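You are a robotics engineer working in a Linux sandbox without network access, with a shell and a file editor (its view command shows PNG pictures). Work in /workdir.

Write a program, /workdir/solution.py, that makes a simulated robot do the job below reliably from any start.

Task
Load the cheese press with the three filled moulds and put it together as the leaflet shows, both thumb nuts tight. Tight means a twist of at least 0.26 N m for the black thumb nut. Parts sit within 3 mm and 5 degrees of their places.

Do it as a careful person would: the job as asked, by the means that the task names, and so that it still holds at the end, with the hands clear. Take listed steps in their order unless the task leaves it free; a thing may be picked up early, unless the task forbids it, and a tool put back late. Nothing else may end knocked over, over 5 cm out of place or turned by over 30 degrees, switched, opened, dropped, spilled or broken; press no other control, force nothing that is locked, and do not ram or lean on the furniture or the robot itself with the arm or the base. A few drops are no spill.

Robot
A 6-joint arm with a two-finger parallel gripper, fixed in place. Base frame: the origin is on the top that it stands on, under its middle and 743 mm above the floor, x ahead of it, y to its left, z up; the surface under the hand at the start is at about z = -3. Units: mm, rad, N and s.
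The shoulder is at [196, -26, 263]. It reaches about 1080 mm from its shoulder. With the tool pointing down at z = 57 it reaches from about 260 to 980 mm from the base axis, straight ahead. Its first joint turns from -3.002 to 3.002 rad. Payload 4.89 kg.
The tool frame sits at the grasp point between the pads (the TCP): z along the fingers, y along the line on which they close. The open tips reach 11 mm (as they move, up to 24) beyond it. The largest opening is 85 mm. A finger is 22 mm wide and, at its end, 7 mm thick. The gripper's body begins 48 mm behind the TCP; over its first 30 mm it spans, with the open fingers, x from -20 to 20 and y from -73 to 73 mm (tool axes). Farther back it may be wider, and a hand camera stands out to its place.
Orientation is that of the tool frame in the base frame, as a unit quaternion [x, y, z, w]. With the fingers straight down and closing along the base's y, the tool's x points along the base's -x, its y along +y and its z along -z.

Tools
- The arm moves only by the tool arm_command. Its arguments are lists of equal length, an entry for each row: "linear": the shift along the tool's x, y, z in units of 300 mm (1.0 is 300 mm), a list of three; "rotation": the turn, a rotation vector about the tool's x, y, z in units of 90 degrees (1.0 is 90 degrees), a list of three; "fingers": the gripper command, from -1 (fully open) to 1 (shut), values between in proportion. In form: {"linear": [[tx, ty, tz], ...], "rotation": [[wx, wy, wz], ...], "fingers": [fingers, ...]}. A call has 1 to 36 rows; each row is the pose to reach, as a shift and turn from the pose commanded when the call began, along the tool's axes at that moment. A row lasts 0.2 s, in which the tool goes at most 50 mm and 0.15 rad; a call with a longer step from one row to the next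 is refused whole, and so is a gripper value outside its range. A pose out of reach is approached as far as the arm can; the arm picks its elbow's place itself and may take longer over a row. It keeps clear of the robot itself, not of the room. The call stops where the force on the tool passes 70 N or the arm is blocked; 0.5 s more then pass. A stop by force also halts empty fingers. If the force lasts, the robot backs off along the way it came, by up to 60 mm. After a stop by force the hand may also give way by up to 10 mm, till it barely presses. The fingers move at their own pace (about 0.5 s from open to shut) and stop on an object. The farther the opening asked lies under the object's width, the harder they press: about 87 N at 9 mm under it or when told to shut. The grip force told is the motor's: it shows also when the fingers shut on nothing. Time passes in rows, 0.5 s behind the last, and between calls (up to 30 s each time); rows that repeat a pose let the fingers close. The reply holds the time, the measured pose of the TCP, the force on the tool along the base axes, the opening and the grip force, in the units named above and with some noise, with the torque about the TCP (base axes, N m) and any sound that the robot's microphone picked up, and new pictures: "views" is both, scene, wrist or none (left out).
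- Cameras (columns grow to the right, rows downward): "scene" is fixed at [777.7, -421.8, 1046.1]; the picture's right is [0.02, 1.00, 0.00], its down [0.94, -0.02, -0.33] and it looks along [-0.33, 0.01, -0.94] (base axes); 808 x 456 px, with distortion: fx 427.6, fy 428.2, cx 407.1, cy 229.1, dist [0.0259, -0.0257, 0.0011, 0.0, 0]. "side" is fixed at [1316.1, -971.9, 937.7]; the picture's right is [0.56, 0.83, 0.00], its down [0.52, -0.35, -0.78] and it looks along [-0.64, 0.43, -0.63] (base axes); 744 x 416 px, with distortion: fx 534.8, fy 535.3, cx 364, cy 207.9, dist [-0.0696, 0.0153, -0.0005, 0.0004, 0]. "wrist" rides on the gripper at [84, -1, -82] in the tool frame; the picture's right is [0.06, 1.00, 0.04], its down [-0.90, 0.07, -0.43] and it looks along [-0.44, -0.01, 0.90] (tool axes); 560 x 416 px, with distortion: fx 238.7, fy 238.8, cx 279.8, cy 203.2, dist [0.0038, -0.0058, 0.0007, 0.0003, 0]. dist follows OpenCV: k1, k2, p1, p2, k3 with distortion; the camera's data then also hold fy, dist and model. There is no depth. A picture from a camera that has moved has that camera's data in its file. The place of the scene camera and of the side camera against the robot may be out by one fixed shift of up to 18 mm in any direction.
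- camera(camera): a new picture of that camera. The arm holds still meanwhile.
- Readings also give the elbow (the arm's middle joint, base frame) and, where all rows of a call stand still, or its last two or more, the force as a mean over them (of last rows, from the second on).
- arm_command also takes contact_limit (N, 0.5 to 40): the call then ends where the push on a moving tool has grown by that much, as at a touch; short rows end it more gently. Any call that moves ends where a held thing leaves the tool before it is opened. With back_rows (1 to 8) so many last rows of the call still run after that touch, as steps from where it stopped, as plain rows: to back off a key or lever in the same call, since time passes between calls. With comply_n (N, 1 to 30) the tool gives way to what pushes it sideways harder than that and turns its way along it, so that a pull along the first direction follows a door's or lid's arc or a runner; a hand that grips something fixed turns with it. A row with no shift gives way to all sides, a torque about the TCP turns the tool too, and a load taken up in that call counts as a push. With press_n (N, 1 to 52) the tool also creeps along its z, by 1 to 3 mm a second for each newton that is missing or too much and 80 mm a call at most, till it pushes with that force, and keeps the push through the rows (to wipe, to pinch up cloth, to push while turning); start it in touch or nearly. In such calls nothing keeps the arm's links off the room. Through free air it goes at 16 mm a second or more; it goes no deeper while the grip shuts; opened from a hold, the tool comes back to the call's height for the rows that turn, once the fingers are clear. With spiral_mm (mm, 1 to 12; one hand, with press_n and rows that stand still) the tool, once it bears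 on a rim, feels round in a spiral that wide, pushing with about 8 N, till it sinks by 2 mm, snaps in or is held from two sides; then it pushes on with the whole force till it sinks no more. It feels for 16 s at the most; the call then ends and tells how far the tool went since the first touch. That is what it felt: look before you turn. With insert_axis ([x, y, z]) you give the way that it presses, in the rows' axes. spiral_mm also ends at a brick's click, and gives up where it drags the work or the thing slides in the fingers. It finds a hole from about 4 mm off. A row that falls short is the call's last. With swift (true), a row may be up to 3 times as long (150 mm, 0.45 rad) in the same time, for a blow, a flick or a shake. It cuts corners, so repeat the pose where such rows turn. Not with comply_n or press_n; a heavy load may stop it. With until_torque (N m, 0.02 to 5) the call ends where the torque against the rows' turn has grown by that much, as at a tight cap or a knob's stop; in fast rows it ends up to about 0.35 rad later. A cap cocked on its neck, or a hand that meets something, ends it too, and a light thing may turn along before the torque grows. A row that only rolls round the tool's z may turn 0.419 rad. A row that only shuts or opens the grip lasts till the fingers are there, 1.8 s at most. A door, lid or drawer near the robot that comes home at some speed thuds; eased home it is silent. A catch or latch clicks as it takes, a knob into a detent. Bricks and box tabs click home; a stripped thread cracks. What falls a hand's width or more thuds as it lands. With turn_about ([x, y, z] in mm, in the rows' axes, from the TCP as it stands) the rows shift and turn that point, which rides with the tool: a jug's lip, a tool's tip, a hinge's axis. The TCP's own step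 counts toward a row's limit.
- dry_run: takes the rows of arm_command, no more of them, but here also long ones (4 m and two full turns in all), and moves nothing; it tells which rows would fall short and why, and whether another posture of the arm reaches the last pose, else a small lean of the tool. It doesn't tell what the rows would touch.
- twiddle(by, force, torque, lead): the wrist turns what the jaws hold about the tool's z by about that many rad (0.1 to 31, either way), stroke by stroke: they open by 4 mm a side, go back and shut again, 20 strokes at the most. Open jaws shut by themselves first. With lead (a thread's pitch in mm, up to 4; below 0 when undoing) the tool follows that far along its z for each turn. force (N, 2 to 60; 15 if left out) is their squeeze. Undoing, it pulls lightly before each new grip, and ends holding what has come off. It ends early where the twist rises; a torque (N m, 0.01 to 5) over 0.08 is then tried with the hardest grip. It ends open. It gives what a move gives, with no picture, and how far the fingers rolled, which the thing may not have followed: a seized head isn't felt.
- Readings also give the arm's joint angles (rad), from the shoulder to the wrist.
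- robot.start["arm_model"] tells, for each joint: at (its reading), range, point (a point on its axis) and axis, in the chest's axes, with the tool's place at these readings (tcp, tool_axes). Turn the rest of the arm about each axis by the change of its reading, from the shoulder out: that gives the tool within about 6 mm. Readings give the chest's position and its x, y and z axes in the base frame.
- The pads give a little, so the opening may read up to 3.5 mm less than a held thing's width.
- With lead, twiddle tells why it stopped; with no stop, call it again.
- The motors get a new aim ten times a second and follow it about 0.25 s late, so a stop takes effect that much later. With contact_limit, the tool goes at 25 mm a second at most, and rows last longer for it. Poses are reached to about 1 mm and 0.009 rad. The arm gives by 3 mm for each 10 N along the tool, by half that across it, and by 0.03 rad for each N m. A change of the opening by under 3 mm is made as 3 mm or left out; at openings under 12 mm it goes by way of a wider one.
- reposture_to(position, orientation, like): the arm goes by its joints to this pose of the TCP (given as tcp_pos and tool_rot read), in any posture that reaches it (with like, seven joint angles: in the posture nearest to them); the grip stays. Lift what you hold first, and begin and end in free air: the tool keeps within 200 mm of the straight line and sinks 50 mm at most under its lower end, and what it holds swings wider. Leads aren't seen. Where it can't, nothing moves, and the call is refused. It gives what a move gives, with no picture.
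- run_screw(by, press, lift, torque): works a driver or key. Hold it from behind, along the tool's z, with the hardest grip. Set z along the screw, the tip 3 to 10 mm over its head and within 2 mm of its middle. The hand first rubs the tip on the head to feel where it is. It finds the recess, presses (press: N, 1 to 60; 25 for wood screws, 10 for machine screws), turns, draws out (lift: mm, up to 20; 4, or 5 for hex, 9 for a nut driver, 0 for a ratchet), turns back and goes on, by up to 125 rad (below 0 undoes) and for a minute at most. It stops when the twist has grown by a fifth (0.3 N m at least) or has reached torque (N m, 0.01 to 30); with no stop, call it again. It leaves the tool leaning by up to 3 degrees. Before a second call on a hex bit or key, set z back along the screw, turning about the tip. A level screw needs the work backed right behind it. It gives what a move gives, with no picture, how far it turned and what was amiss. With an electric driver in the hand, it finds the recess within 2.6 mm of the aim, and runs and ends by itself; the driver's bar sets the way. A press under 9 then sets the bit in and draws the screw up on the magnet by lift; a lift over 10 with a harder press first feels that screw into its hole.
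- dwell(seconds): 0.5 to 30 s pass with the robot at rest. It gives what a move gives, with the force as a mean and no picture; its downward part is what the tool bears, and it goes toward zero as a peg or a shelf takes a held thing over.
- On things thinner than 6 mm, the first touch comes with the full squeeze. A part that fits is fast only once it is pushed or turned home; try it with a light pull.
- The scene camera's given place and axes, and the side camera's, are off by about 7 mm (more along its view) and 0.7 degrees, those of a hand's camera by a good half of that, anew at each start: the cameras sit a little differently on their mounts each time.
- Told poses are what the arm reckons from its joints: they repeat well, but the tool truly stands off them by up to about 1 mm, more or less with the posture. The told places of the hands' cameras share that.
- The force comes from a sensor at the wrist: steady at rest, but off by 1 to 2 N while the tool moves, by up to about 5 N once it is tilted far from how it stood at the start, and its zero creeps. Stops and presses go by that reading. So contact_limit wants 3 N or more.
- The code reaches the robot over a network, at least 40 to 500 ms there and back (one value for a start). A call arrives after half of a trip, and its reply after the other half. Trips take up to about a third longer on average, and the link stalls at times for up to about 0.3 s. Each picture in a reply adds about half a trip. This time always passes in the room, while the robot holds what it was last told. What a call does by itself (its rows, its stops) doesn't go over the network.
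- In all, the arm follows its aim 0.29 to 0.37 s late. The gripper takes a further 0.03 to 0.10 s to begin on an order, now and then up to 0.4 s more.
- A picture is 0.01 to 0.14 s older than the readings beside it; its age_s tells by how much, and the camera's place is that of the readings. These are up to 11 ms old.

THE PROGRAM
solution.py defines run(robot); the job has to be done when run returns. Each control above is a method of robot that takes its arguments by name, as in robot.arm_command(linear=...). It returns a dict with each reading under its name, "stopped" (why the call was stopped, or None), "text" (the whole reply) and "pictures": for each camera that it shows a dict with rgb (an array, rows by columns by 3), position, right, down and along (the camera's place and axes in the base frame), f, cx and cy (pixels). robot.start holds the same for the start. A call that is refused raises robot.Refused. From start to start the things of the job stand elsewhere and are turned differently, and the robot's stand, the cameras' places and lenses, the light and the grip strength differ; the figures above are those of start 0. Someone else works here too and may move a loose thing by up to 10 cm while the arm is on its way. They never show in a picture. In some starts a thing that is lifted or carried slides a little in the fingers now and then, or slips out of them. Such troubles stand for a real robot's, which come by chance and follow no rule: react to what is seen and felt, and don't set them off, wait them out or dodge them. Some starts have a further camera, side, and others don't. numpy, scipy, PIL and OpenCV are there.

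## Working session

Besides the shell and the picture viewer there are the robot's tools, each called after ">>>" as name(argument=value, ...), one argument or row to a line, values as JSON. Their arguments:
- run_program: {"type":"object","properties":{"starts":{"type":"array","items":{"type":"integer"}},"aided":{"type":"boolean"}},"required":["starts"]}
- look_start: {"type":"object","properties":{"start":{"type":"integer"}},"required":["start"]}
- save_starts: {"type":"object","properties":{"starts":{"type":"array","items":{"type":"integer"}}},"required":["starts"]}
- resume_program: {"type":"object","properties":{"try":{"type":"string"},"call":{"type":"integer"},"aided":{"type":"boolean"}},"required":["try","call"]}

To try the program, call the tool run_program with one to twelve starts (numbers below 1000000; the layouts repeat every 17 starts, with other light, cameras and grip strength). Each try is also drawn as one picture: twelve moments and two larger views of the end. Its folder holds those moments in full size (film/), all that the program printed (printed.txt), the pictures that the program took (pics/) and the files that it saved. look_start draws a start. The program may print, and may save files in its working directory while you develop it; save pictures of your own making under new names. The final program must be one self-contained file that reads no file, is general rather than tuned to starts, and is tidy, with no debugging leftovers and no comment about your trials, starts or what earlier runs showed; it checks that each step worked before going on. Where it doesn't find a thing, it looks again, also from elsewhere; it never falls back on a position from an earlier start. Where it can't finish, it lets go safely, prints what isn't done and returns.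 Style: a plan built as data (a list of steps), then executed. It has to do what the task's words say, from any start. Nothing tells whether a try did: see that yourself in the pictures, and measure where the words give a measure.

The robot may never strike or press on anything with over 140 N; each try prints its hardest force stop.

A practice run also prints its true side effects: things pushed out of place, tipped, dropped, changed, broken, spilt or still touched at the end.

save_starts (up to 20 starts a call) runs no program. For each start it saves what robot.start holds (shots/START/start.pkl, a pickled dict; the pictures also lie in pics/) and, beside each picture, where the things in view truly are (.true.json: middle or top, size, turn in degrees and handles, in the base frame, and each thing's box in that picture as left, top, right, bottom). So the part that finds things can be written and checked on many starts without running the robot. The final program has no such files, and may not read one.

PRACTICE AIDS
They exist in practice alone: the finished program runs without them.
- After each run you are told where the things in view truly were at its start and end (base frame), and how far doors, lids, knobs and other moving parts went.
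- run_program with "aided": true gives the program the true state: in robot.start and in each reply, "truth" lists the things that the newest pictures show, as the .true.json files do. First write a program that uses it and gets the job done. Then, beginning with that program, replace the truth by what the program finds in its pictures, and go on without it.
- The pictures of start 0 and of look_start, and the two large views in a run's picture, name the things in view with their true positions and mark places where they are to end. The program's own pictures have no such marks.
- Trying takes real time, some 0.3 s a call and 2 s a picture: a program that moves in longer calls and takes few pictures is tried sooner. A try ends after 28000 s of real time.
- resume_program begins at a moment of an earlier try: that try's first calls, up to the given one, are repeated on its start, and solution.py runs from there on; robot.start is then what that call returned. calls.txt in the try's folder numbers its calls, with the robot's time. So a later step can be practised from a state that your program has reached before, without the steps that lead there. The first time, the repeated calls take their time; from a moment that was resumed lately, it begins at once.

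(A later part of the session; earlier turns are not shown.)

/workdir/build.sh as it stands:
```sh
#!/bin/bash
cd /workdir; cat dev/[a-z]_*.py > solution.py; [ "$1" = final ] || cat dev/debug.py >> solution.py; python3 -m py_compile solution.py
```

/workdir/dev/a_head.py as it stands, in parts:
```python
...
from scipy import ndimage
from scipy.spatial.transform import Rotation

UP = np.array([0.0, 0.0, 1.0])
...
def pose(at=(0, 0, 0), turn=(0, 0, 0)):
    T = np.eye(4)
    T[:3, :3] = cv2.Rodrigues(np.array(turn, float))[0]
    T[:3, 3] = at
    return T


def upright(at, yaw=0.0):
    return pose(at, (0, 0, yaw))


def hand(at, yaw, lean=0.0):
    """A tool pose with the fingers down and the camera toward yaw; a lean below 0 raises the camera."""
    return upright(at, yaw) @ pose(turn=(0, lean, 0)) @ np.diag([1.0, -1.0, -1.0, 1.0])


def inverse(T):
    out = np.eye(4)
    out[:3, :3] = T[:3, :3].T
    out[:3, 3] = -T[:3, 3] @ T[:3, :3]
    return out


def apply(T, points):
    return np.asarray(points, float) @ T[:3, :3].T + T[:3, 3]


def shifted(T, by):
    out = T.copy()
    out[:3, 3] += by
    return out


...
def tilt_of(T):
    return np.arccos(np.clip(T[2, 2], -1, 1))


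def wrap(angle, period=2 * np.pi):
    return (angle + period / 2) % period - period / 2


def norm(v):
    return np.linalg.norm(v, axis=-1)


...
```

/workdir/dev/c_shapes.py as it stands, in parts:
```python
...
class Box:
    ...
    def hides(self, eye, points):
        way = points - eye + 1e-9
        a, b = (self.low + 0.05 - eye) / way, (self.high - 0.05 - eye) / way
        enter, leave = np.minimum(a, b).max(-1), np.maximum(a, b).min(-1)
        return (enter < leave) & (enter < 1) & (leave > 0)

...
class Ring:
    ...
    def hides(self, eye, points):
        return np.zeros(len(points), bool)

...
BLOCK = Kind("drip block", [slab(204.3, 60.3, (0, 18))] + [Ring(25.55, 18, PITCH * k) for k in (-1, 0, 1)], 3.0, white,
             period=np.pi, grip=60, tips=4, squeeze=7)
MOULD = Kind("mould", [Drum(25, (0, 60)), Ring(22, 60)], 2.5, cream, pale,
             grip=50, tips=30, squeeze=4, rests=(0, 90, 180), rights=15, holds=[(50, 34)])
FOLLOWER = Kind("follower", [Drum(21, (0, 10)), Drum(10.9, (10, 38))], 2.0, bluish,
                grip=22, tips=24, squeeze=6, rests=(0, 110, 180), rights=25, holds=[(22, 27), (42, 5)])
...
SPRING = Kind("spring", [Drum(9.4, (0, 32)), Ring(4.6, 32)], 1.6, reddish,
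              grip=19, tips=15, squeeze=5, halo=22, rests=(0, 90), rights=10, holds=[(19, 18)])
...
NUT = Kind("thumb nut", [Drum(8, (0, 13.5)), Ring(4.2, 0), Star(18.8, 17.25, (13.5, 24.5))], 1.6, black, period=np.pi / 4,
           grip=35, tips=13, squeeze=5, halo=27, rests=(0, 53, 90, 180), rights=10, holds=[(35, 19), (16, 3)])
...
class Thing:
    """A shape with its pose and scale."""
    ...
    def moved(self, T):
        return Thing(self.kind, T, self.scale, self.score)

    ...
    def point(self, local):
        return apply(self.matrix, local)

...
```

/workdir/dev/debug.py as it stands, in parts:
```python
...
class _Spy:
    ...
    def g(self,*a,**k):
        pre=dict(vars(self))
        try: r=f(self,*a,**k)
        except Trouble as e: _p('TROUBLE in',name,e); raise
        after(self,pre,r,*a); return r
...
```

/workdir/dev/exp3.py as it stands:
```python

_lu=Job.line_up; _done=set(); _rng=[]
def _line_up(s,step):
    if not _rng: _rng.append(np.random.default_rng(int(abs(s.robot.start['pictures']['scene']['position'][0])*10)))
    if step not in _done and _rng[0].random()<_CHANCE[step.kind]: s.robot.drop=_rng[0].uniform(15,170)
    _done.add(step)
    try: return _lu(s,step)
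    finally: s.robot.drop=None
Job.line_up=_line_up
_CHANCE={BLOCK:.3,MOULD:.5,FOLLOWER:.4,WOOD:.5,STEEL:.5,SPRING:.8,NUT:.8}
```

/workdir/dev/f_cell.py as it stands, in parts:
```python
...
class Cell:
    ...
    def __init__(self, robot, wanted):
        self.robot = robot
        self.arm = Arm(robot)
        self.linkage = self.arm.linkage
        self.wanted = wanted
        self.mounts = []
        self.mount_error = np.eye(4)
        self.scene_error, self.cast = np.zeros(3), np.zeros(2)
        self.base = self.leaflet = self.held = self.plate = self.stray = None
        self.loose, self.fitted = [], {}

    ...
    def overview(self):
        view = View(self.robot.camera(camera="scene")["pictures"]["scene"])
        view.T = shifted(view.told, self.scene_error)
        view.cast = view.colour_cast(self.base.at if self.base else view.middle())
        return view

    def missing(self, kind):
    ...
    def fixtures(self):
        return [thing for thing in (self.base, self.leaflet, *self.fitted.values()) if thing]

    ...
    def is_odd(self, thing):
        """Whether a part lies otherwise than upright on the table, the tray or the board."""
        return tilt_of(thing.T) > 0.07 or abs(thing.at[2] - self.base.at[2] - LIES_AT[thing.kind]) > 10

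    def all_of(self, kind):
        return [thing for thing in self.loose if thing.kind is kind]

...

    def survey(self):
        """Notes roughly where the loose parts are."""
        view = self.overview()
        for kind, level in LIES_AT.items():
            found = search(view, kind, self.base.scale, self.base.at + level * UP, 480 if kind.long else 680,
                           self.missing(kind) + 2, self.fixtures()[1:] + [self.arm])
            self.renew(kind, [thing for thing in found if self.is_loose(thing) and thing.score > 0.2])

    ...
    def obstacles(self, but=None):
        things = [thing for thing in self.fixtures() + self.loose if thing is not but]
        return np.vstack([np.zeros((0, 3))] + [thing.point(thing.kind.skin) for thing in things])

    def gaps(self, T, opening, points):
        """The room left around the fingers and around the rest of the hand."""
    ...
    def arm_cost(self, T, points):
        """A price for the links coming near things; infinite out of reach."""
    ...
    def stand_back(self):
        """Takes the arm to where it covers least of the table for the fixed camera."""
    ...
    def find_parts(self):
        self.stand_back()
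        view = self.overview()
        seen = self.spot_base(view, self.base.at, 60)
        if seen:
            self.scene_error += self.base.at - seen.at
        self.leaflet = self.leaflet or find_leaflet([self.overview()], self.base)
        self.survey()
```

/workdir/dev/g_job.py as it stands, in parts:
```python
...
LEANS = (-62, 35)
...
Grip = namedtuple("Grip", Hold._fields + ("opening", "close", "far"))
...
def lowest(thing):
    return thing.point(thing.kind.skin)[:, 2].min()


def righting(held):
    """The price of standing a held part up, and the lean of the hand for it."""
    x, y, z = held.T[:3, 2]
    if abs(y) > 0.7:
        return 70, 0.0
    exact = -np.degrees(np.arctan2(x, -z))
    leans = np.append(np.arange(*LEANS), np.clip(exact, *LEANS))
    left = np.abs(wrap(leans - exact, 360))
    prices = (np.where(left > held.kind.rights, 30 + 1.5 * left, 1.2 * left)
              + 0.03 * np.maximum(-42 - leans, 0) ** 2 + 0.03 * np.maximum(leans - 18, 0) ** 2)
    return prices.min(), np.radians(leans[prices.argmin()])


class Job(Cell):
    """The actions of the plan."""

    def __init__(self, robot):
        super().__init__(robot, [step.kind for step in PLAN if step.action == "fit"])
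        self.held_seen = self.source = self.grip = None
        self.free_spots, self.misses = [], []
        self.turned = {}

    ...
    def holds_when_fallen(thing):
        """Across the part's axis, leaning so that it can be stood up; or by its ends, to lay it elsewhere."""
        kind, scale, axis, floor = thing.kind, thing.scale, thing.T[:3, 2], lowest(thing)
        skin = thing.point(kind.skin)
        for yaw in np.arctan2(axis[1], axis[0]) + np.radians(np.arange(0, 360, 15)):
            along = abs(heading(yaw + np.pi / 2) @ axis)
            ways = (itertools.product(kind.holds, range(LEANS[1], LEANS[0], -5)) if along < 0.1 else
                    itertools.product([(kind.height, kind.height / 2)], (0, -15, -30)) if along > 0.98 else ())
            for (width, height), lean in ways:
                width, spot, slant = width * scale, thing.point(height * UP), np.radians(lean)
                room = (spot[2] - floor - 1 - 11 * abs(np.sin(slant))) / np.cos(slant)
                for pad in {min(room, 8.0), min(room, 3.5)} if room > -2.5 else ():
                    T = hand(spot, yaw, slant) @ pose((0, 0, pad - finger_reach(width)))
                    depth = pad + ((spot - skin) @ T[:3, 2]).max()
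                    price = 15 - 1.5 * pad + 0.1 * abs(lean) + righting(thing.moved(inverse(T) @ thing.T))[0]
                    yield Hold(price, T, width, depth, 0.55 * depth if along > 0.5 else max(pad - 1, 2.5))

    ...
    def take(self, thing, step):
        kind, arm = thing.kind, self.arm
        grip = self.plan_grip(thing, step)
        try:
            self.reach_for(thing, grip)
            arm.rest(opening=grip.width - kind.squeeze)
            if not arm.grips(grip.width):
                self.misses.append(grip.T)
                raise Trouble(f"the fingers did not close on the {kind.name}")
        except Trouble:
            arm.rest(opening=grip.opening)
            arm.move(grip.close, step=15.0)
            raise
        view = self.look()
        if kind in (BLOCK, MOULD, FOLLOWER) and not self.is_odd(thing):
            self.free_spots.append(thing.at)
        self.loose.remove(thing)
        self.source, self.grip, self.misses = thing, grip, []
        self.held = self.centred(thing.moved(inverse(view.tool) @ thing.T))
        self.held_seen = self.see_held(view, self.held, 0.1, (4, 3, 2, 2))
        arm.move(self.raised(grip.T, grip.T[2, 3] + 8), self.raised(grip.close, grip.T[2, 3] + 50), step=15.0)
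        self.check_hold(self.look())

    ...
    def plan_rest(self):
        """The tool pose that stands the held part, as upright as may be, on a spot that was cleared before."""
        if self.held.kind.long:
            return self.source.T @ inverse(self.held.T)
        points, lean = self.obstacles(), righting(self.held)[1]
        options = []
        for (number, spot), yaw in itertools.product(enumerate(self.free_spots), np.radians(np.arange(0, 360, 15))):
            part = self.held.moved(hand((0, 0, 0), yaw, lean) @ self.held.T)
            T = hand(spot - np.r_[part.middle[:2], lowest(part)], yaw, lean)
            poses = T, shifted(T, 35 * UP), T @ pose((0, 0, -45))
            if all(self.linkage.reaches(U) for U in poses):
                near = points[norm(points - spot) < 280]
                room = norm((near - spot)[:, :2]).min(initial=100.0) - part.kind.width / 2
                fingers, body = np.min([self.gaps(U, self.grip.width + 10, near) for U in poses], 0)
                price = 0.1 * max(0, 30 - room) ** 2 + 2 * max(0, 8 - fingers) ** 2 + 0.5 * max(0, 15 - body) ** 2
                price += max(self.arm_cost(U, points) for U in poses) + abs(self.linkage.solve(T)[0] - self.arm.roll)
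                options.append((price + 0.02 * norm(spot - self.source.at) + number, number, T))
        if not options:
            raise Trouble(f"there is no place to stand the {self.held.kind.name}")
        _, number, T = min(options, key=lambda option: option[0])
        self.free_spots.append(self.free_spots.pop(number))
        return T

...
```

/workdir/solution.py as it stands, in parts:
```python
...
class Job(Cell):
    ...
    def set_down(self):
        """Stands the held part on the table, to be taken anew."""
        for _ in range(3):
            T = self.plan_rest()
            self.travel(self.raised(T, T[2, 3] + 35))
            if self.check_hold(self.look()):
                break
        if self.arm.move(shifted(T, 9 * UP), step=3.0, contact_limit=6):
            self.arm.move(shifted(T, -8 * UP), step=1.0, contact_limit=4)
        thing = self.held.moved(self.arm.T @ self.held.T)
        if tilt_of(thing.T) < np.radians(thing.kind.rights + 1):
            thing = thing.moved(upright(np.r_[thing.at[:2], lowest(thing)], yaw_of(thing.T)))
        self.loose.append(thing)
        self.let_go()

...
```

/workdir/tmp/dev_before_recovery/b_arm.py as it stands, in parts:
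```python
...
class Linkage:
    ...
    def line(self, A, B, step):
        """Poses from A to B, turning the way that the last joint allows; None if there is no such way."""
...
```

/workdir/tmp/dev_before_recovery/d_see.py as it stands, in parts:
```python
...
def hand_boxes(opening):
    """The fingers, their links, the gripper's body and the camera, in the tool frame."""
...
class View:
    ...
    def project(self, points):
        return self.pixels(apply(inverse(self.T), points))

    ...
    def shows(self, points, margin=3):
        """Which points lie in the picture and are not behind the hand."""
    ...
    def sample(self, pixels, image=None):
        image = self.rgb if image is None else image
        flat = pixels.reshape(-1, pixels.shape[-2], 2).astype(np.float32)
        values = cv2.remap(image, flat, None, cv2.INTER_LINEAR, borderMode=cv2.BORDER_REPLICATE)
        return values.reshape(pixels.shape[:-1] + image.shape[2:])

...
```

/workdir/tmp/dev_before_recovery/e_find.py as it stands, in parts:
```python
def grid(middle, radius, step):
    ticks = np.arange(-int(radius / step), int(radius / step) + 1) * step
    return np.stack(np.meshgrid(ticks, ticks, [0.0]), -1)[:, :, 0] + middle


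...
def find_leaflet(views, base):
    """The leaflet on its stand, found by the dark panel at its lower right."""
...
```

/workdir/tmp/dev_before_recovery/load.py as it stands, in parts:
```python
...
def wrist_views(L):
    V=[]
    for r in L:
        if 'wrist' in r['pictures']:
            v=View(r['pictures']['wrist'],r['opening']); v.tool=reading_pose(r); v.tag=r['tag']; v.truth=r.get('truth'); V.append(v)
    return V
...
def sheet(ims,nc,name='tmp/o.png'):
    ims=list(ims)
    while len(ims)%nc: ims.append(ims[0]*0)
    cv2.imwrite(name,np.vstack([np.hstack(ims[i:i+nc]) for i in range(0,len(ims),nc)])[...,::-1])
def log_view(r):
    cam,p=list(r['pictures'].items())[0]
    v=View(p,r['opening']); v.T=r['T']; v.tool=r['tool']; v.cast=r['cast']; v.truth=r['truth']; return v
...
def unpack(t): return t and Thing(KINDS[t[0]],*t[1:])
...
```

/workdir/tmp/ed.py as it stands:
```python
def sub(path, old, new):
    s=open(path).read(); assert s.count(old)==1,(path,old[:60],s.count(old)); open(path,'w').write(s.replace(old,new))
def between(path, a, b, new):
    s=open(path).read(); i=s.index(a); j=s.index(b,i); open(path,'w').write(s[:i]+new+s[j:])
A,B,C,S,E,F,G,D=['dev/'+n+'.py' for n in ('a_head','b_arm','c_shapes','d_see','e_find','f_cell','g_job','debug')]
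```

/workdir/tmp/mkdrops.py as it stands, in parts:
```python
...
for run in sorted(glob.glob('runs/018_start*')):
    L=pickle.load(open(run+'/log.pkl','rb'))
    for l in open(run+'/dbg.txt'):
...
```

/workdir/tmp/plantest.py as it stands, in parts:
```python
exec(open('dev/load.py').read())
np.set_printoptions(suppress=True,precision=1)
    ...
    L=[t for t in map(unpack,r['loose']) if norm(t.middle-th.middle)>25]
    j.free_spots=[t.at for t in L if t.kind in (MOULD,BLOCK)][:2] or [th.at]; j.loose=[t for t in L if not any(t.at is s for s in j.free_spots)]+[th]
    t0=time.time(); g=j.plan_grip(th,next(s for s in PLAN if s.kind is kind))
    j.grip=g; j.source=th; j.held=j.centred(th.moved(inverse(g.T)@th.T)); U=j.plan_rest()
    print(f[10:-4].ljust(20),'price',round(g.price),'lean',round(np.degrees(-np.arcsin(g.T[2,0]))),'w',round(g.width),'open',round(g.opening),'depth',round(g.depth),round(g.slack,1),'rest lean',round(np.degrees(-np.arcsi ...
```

```bash
cd /workdir && python3 - <<'X'
exec(open('tmp/ed.py').read())
between(G,'def righting(','class Job(','''def righting(held, width):
    """The price of standing a held part up, and the lean of the hand for it."""
    x, y, z = held.T[:3, 2]
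    if abs(y) > 0.7:
        return 70, 0.0
    exact = -np.degrees(np.arctan2(x, -z))
    leans = np.append(np.arange(*LEANS), np.clip(exact, *LEANS))
    left = np.abs(wrap(leans - exact, 360))
    down = np.array([np.sin(np.radians(leans)), 0 * leans, np.cos(np.radians(leans))])
    part = (held.point(held.kind.skin) @ down).max(0)
    depths = [np.maximum(box.low[:, None] * down, box.high[:, None] * down).sum(0) for box in hand_boxes(width)]
    drop, room = depths[0] + 1 - part, np.maximum(part, depths[0]) - np.max(depths[4:], 0)
    prices = (np.where(left > held.kind.rights, 60 + left, 1.2 * left) + 0.1 * np.abs(leans)
              + 4 * np.maximum(drop, 0) + 0.5 * np.maximum(26 - room, 0) ** 2)
    return prices.min(), np.radians(leans[prices.argmin()])


''')
sub(G,'righting(thing.moved(inverse(T) @ thing.T))','righting(thing.moved(inverse(T) @ thing.T), width)')
sub(G,'righting(self.held)','righting(self.held, self.grip.width)')
sub(G,'''            poses = T, shifted(T, 35 * UP), T @ pose((0, 0, -45))
''','''            poses = [T, shifted(T, 35 * UP), T @ pose((0, 0, -45))]
            if tilt_of(part.T) > np.radians(part.kind.rights + 1):
                again = hand(spot + part.kind.width / 2 * UP, np.arctan2(*part.T[1::-1, 2]), 0.45) @ pose((0, 0, -18))
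                poses += [again @ upright((0, 0, -rise), turn) for rise, turn in ((0, 0), (65, 0.25), (65, -0.25))]
''')
sub('tmp/plantest.py',"j.free_spots=[t.at for t in L if t.kind in (MOULD,BLOCK)][:2] or [th.at]","j.free_spots=[t.at for t in L if t.kind in (MOULD,BLOCK,FOLLOWER)][:2] or [th.middle*(1,1,0)+lowest(th)*UP]")
sub('tmp/plantest.py',"; U=j.plan_rest()","\n    try: U=j.plan_rest()\n    except Trouble: print('NO REST',j.free_spots); U=g.T")
X
python3 tmp/plantest.py
```

```text
10_21_block_11       price 23 lean 0 w 56 open 63 depth 13 5.2 rest lean 0 tilt 11 [ 2.  21.1] 0.3
2_142_follower_109   price 71 lean 35 w 22 open 40 depth 23 7.0 rest lean -62 tilt 11 [30.  14.5] 0.1
2_112_follower_110   price 122 lean 35 w 22 open 29 depth 24 7.0 rest lean -62 tilt 13 [30.  14.5] 0.2
9_60_follower_110    price 136 lean -5 w 42 open 60 depth 30 7.0 rest lean 35 tilt 68 [30. 20.] 0.5
6_36_mould_10        price 0 lean 7 w 47 open 65 depth 28 11.3 rest lean 0 tilt 0 [15.4 30. ] 0.2
9_34_mould_180       price 158 lean 35 w 50 open 68 depth 50 7.0 rest lean -60 tilt 85 [30.  15.3] 0.4
2_34_mould_76        price 41 lean 30 w 51 open 69 depth 44 7.0 rest lean -45 tilt 0 [30. 30.] 0.1
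10_128_mould_90      price 20 lean 20 w 47 open 65 depth 38 7.0 rest lean -62 tilt 7 [30.  15.7] 0.1
10_34_mould_90       price 22 lean 20 w 47 open 65 depth 38 7.0 rest lean -62 tilt 7 [30.  15.7] 0.1
NO REST [array([ 680.9, -677.7,   -2. ])]
13_138_mould_90      price 76 lean -30 w 64 open 82 depth 36 19.6 rest lean -30 tilt 88 [ 8.6 24. ] 0.3
NO REST [array([ 589.9, -785.7,    1. ])]
2_129_mould_90       price 117 lean -15 w 61 open 79 depth 34 18.7 rest lean -15 tilt 88 [30. 30.] 0.1
NO REST [array([ 555.6, -850.1,   -7.4]), array([ 398. , -885.9,   -6.4])]
6_84_mould_90        price 76 lean -15 w 57 open 75 depth 32 17.7 rest lean -15 tilt 89 [ 6.7 17.6] 0.2
NO REST [array([ 707. , -669.1,   -1.6])]
7_134_mould_90       price 74 lean 0 w 57 open 75 depth 33 17.9 rest lean 0 tilt 88 [30. 30.] 0.1
7_34_mould_90        price 15 lean 30 w 48 open 66 depth 41 7.0 rest lean -59 tilt 0 [30.  22.1] 0.1
7_82_mould_90        price 15 lean 25 w 48 open 66 depth 40 7.0 rest lean -62 tilt 2 [30.  16.6] 0.1
9_86_mould_90        price 13 lean -60 w 50 open 68 depth 43 7.0 rest lean 29 tilt 0 [30. 30.] 0.1
2_47_nut_155         price 152 lean 30 w 35 open 53 depth 26 6.0 rest lean -51 tilt 76 [30.  15.1] 0.2
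12_47_nut_180        price 172 lean 35 w 16 open 34 depth 10 2.5 rest lean -53 tilt 92 [30.  14.8] 0.8
13_99_nut_180        price 168 lean -60 w 17 open 35 depth 20 7.0 rest lean 35 tilt 84 [30.  22.4] 0.6
NO REST [array([ 702.3, -740.9,    2.1]), array([ 590.2, -784.8,    4.1])]
2_99_nut_180         price 172 lean 35 w 16 open 34 depth 11 2.5 rest lean 35 tilt 178 [30. 30.] 0.6
NO REST [array([ 489.6, -781.5,   -1.6]), array([ 588.7, -868.8,   -2.2])]
5_47_nut_180         price 170 lean 35 w 17 open 35 depth 11 2.5 rest lean 35 tilt 180 [30.  25.2] 0.6
7_95_nut_180         price 178 lean 35 w 15 open 33 depth 10 2.5 rest lean -52 tilt 92 [30.  14.5] 1.0
13_47_nut_47         price 7 lean 35 w 38 open 56 depth 17 7.0 rest lean -9 tilt 0 [27.3 16.7] 0.2
10_89_nut_53         price 8 lean -20 w 33 open 51 depth 21 7.0 rest lean 30 tilt 0 [30.  24.2] 0.1
12_99_nut_53         price 16 lean 5 w 35 open 47 depth 26 7.0 rest lean -48 tilt 0 [30.  13.7] 0.1
9_47_nut_90          price 90 lean 0 w 25 open 32 depth 27 15.0 rest lean 0 tilt 88 [30. 30.] 0.5
12_125_spring_90     price 30 lean 30 w 19 open 37 depth 19 2.9 rest lean -53 tilt 9 [30.  12.6] 0.1
13_73_spring_90      price 22 lean 35 w 20 open 38 depth 20 2.5 rest lean -54 tilt 1 [30.   4.7] 0.1
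2_73_spring_90       price 49 lean 35 w 19 open 37 depth 19 2.5 rest lean -53 tilt 3 [30.   8.3] 0.1
6_71_spring_90       price 45 lean -45 w 18 open 36 depth 17 2.5 rest lean 35 tilt 7 [30.  22.5] 0.1
7_121_spring_90      price 29 lean 30 w 18 open 36 depth 18 2.5 rest lean -52 tilt 7 [30.  14.3] 0.1
9_125_spring_90      price 26 lean 35 w 19 open 37 depth 19 2.5 rest lean -53 tilt 3 [30.  14.7] 0.1
5_175_steel_180      price 1 lean 0 w 23 open 41 depth 9 5.5 rest lean 0 tilt 1 [30. 30.] 0.0
9_164_wooden_180     price 1 lean 0 w 30 open 48 depth 14 5.6 rest lean 0 tilt 2 [28. 30.] 0.0
12_160_wooden_36     price 17 lean -1 w 30 open 42 depth 14 5.6 rest lean -1 tilt 38 [30.   7.2] 0.1
```

```bash
cd /workdir && python3 -c "
import json,glob
t=json.load(open(glob.glob('shots/15/pics/*scene.true.json')[0])); print(type(t), (t if isinstance(t,list) else list(t.items()))[:2])" | cut -c1-700; python3 - <<'E'
import cv2,glob,numpy as np,json
ims=[]
for s in (7,9,15,12,24,26,32,49,41,43,5,22):
    f=glob.glob(f'/workdir/shots/{s}/pics/*scene.png')[0]; t=json.load(open(f[:-4]+'.true.json')); t=t if isinstance(t,list) else t['things']
    b=next((x['box'] for x in t if 'block' in x['name']),None)
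    if not b: continue
    c=np.add(b[:2],b[2:])/2; k=3
    im=cv2.warpAffine(cv2.imread(f),np.array([[k,0,180-k*c[0]],[0,k,180-k*c[1]]]),(360,360),flags=cv2.INTER_CUBIC); cv2.putText(im,str(s),(5,20),0,0.7,(0,255,255),2); ims.append(im)
ims+= [ims[0]*0]*3
cv2.imwrite('/workdir/tmp/o.png',np.vstack([np.hstack(ims[i:i+4]) for i in range(0,12,4)]))
E
```

```text
<class 'dict'> [('time_s', 0.0), ('things', [{'name': 'cheese press base', 'centre': [538.0, -329.0, 79.0], 'size': [279.0, 106.0, 158.0], 'yaw': -167.0, 'tilt': 0, 'foot_top_z': [0.0, 158.0], 'box': [342, 148, 461, 269]}, {'name': 'filled cheese mould', 'centre': [436.0, -711.0, 33.0], 'size': [48.0, 48.0, 58.0], 'yaw': 1.0, 'tilt': 0, 'foot_top_z': [4.0, 62.0], 'box': [214, 246, 243, 274]}, {'name': 'blue follower', 'centre': [532.0, -682.0, 22.0], 'size': [41.0, 41.0, 37.0], 'yaw': 46.0, 'tilt': 0, 'foot_top_z': [4.0, 41.0], 'box': [254, 282, 274, 301]}, {'name': 'filled cheese mould', 'centre': [497.0, -594.0, 33.0], 'size': [48.0, 48.0, 58.0], 'yaw': -120.0, 'tilt': 0, 'foot_top_z': [4.
```

View /workdir/tmp/o.png

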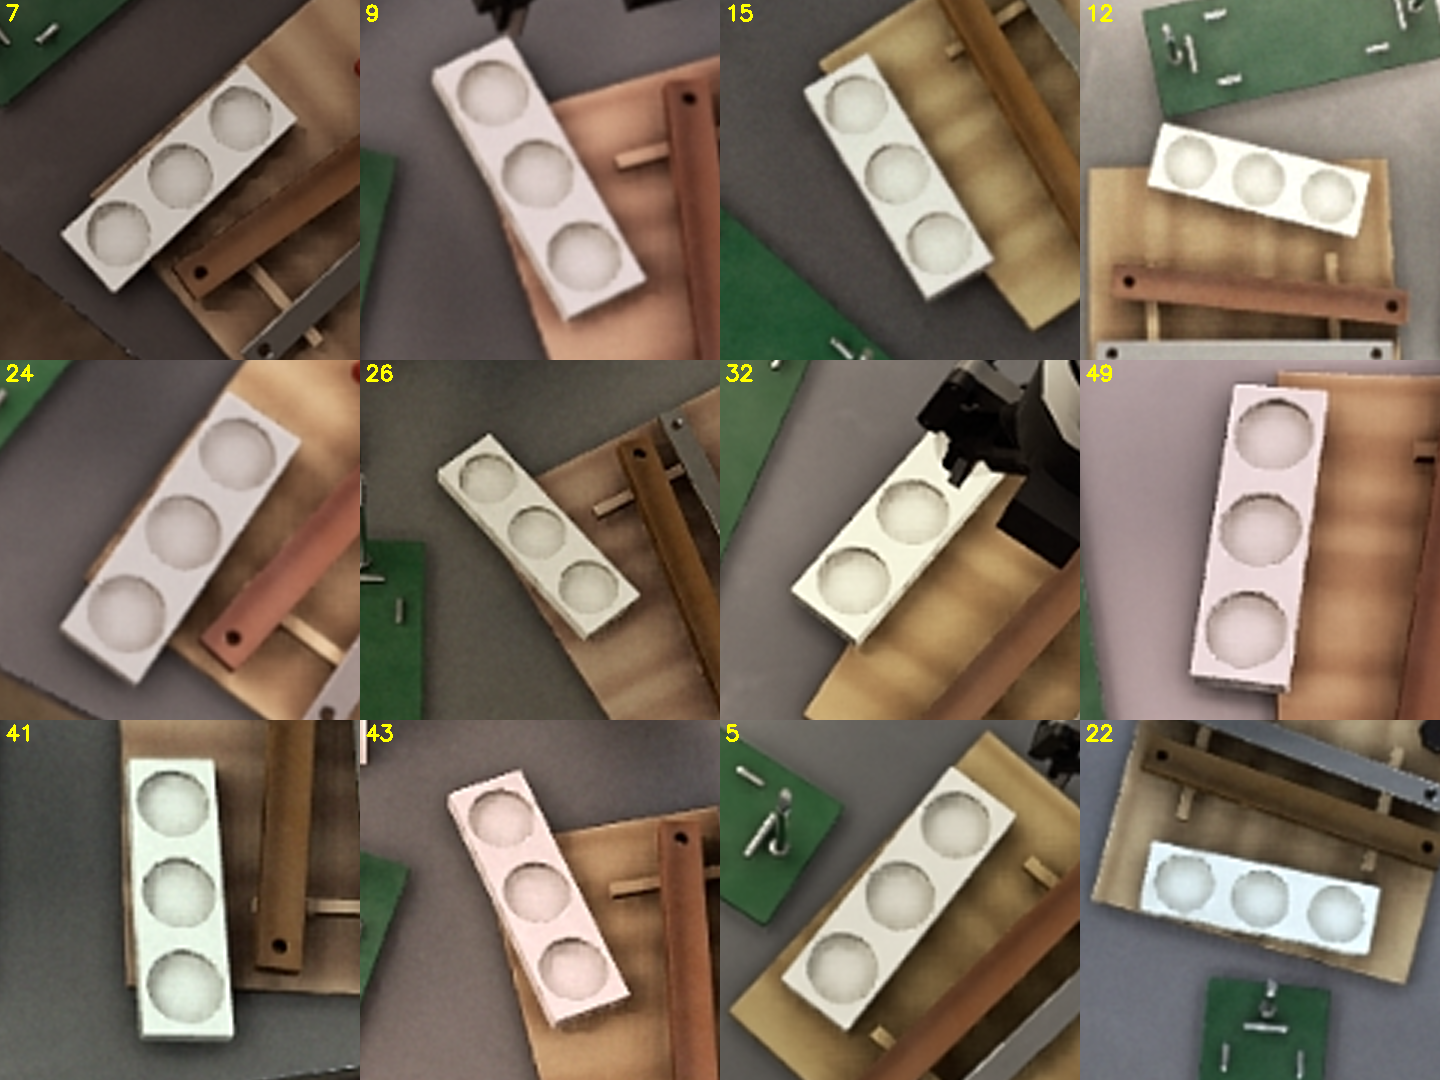

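```bash
cd /workdir && python3 - <<'X'
exec(open('tmp/ed.py').read())
sub(F,'''    def survey(self):
        """Notes roughly where the loose parts are."""
        view = self.overview()
''','''    def bare_spots(self, view):
        """Flat spots between the things on the table: no edge shows near them."""
        points = grid(self.base.at, 520, 4)
        flat, size = points.reshape(-1, 3), points.shape[:2]
        slopes = np.dstack(np.gradient(np.log(view.sample(view.project(points)) + 25), axis=(0, 1)))
        hidden = np.any([thing.hides(view.T[:3, 3], flat) for thing in self.fixtures() + [self.arm]], 0) | ~view.shows(flat)
        room = 4 * ndimage.distance_transform_edt((norm(slopes) < 0.07) & ~hidden.reshape(size))
        corners = np.vstack([self.obstacles(but=self.leaflet)] + [thing.at for thing in self.fixtures()])
        outside = np.c_[flat[:, :2], np.ones(len(flat))] @ ConvexHull(corners[:, :2]).equations.T
        room[(outside.max(1) > 25).reshape(size) | (norm((points - self.linkage.origin)[..., :2]) < 330)] = 0
        spots = []
        while room.max() > 38 and len(spots) < 25:
            spots.append(flat[room.argmax()])
            room[norm(points - spots[-1]) < 45] = 0
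        return spots

    def survey(self, view):
        """Notes roughly where the loose parts are."""
''')
sub(F,'''        self.leaflet = self.leaflet or find_leaflet([self.overview()], self.base)
        self.survey()''','''            view.T = shifted(view.told, self.scene_error)
        self.leaflet = self.leaflet or find_leaflet([view], self.base)
        self.survey(view)
        self.free_spots = self.bare_spots(view)''')
sub(F,'self.loose, self.fitted = [], {}','self.loose, self.free_spots, self.fitted = [], [], {}')
sub(G,'self.free_spots, self.misses = [], []\n        self.turned = {}','self.misses, self.turned = [], {}')
sub(G,'if kind in (BLOCK, MOULD, FOLLOWER) and not self.is_odd(thing):','if not kind.long and not self.is_odd(thing):')
sub(A,'from scipy.spatial.transform','from scipy.spatial import ConvexHull\nfrom scipy.spatial.transform')
X
cat > tmp/bare.py <<'E'
exec(open('dev/load.py').read())
np.set_printoptions(suppress=True,precision=0)
class R: pass
ims=[]
for run in sys.argv[1:]:
    L=pickle.load(open(run+'/log.pkl','rb')); n=run.split('start')[1]
    i=max(i for i,r in enumerate(L[:16]) if 'scene' in r['pictures']); r=L[i+1]; v=log_view(L[i])
    rb=R(); rb.start=pickle.load(open(f"shots/{n}/start.pkl",'rb')); j=Job(rb)
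    j.base=unpack(r['base']); j.leaflet=unpack(r['leaflet']); j.loose=list(map(unpack,r['loose']))
    def tr(T,o): j.arm.T=T
    j.travel=tr; j.stand_back()
    t0=time.time(); j.free_spots=j.bare_spots(v); im=np.clip(v.rgb,0,255).astype(np.uint8); out=[]
    for s in j.free_spots: cv2.circle(im,tuple(np.int32(v.project(s))),4,(255,0,255),-1)
    for kind,th,end in ((MOULD,62,0),(MOULD,-30,0),(SPRING,55,0),(MOULD,0,1),(NUT,145,0),(NUT,-120,0)):
        T=pose((0,0,15))@pose(turn=(0,np.radians(180-th),0) if not end else (np.pi/2,0,0))@pose(-kind.holds[0][1]*UP)
        j.held=Thing(kind,T,j.base.scale); j.source=j.all_of(MOULD)[0]; j.grip=Grip(0,0,kind.grip,0,0,0,0,0)
        try:
            U=j.plan_rest(); P=j.obstacles(); out.append((round(np.degrees(-np.arcsin(U[2,0]))),*map(round,j.gaps(U,kind.grip+10,P)),round(j.arm_cost(U,P))))
            cv2.line(im,tuple(np.int32(v.project(U[:3,3]))),tuple(np.int32(v.project(apply(U,(0,0,-150))))),(255,255,0),2)
        except Trouble: out.append(None)
    print(n,len(j.free_spots),out,round(time.time()-t0,1))
    im=cv2.resize(im,(484,274),interpolation=cv2.INTER_AREA); cv2.putText(im,n,(5,20),0,0.7,(0,255,255),2); ims.append(im); del L
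sheet(ims,4)
E
python3 tmp/bare.py runs/017_start{0,1,11,15,3,8} runs/018_* runs/015_start4
```

```text
0 20 [(-62, 30, 14, 0), (30, 30, 20, 0), (-48, 30, 10, 0), (0, 30, 30, 0), (-47, 30, 11, 0), (35, 30, 13, 1)] 9.9
1 18 [(-62, 30, 14, 0), (30, 30, 16, 0), (-48, 30, 10, 0), (0, 30, 30, 0), (-49, 30, 10, 0), (35, 30, 15, 0)] 9.9
11 11 [(-62, 30, 14, 0), (30, 30, 21, 0), (-48, 30, 10, 0), (0, 30, 30, 0), (-50, 30, 11, 0), (35, 27, 16, 0)] 5.3
15 9 [(-62, 30, 14, 0), (30, 30, 30, 0), (-48, 27, 10, 0), (0, 19, 19, 0), (-48, 29, 11, 0), (35, 24, 15, 0)] 4.0
3 10 [(-62, 30, 14, 0), (30, 30, 21, 0), (-48, 30, 10, 0), (0, 29, 29, 0), (-51, 30, 11, 0), (35, 30, 17, 0)] 4.8
8 18 [(-62, 30, 14, 0), (30, 30, 20, 0), (-48, 30, 10, 0), (0, 19, 20, 0), (-47, 30, 11, 0), (35, 30, 15, 0)] 7.3
10 19 [(-62, 30, 14, 0), (30, 30, 30, 0), (-48, 30, 10, 0), (0, 30, 30, 0), (-47, 30, 11, 0), (35, 30, 15, 0)] 9.2
12 17 [(-62, 30, 14, 0), (30, 30, 30, 0), (-48, 30, 10, 0), (0, 30, 30, 0), (-49, 18, 11, 0), (35, 30, 16, 0)] 9.1
13 7 [(-62, 30, 14, 0), (30, 30, 30, 0), (-48, 30, 10, 0), (0, 30, 30, 0), (-51, 30, 11, 0), (35, 30, 17, 0)] 4.4
2 25 [(-62, 30, 14, 30), (30, 30, 30, 8), (-48, 30, 10, 9), (0, 30, 30, 19), (-50, 30, 10, 12), (35, 30, 16, 38)] 10.8
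5 25 [(-62, 30, 14, 0), (30, 30, 30, 0), (-48, 30, 10, 0), (0, 27, 22, 0), (-51, 30, 11, 0), (35, 30, 17, 0)] 10.8
6 13 [(-62, 30, 14, 0), (30, 30, 30, 0), (-48, 30, 10, 0), (0, 30, 30, 0), (-48, 29, 10, 0), (35, 30, 15, 0)] 6.8
7 25 [(-62, 30, 14, 0), (30, 30, 30, 0), (-48, 30, 10, 0), (0, 30, 30, 0), (-48, 30, 10, 0), (35, 30, 15, 0)] 11.0
9 15 [(-62, 30, 13, 0), (30, 30, 30, 0), (-48, 30, 10, 0), (0, 27, 30, 0), (-50, 30, 10, 0), (35, 30, 16, 0)] 6.8
4 10 [(-62, 30, 14, 0), (30, 30, 30, 0), (-48, 30, 10, 0), (0, 30, 30, 0), (-49, 30, 11, 0), (35, 30, 16, 0)] 3.9
```

View /workdir/tmp/o.png

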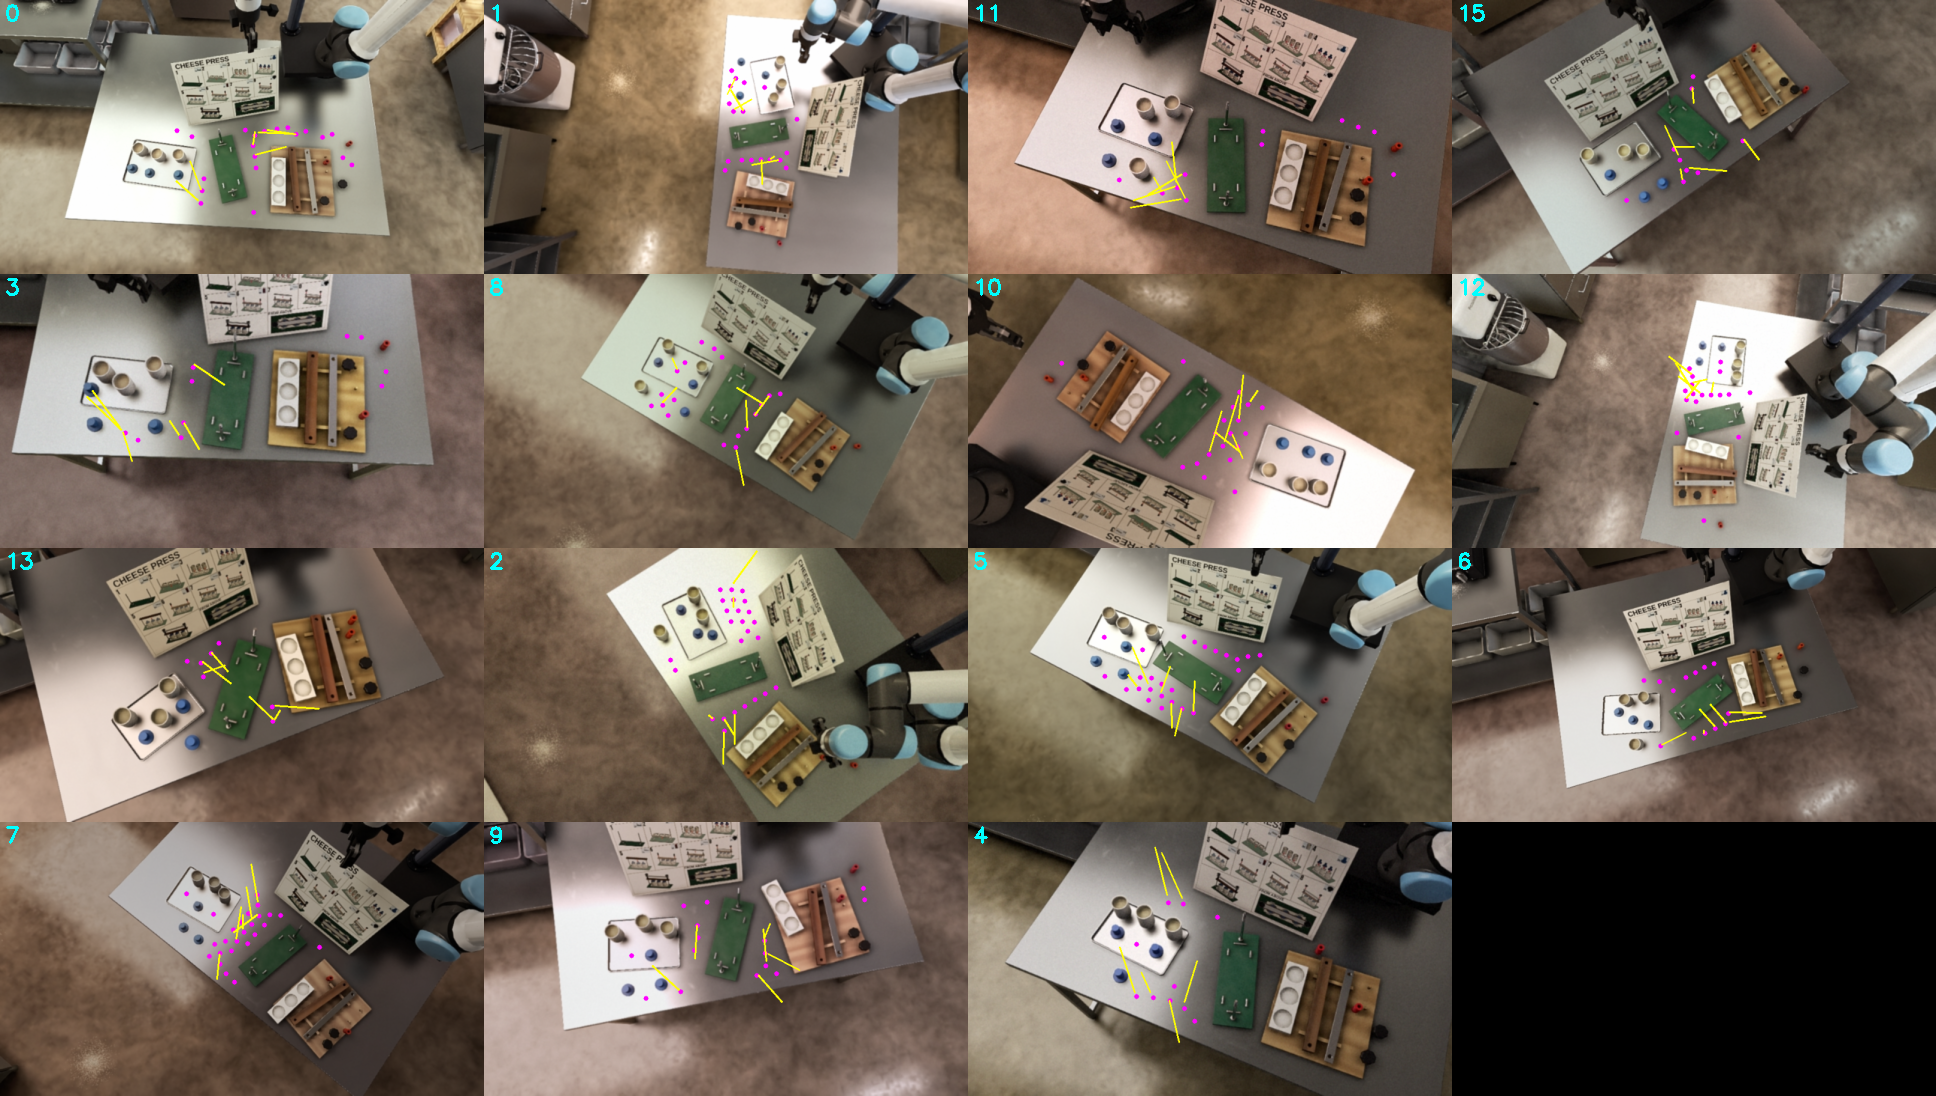

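```bash
cd /workdir && python3 - <<'X'
exec(open('tmp/ed.py').read())
sub(F,'outside.max(1) > 25','outside.max(1) > 10')
sub(G,'np.maximum(26 - room, 0)','np.maximum(24 - room, 0)')
sub(G,'shifted(T, 9 * UP), step=3.0','shifted(T, 13 * UP), step=3.0')
X
./build.sh && cat dev/exp3.py >> solution.py && python3 -m pyflakes solution.py 2>/dev/null | head; df -h /workdir | tail -1; du -sh runs
```

```text
/dev/vda        252G  6.1G   76G   8% /
3.9G	runs
```

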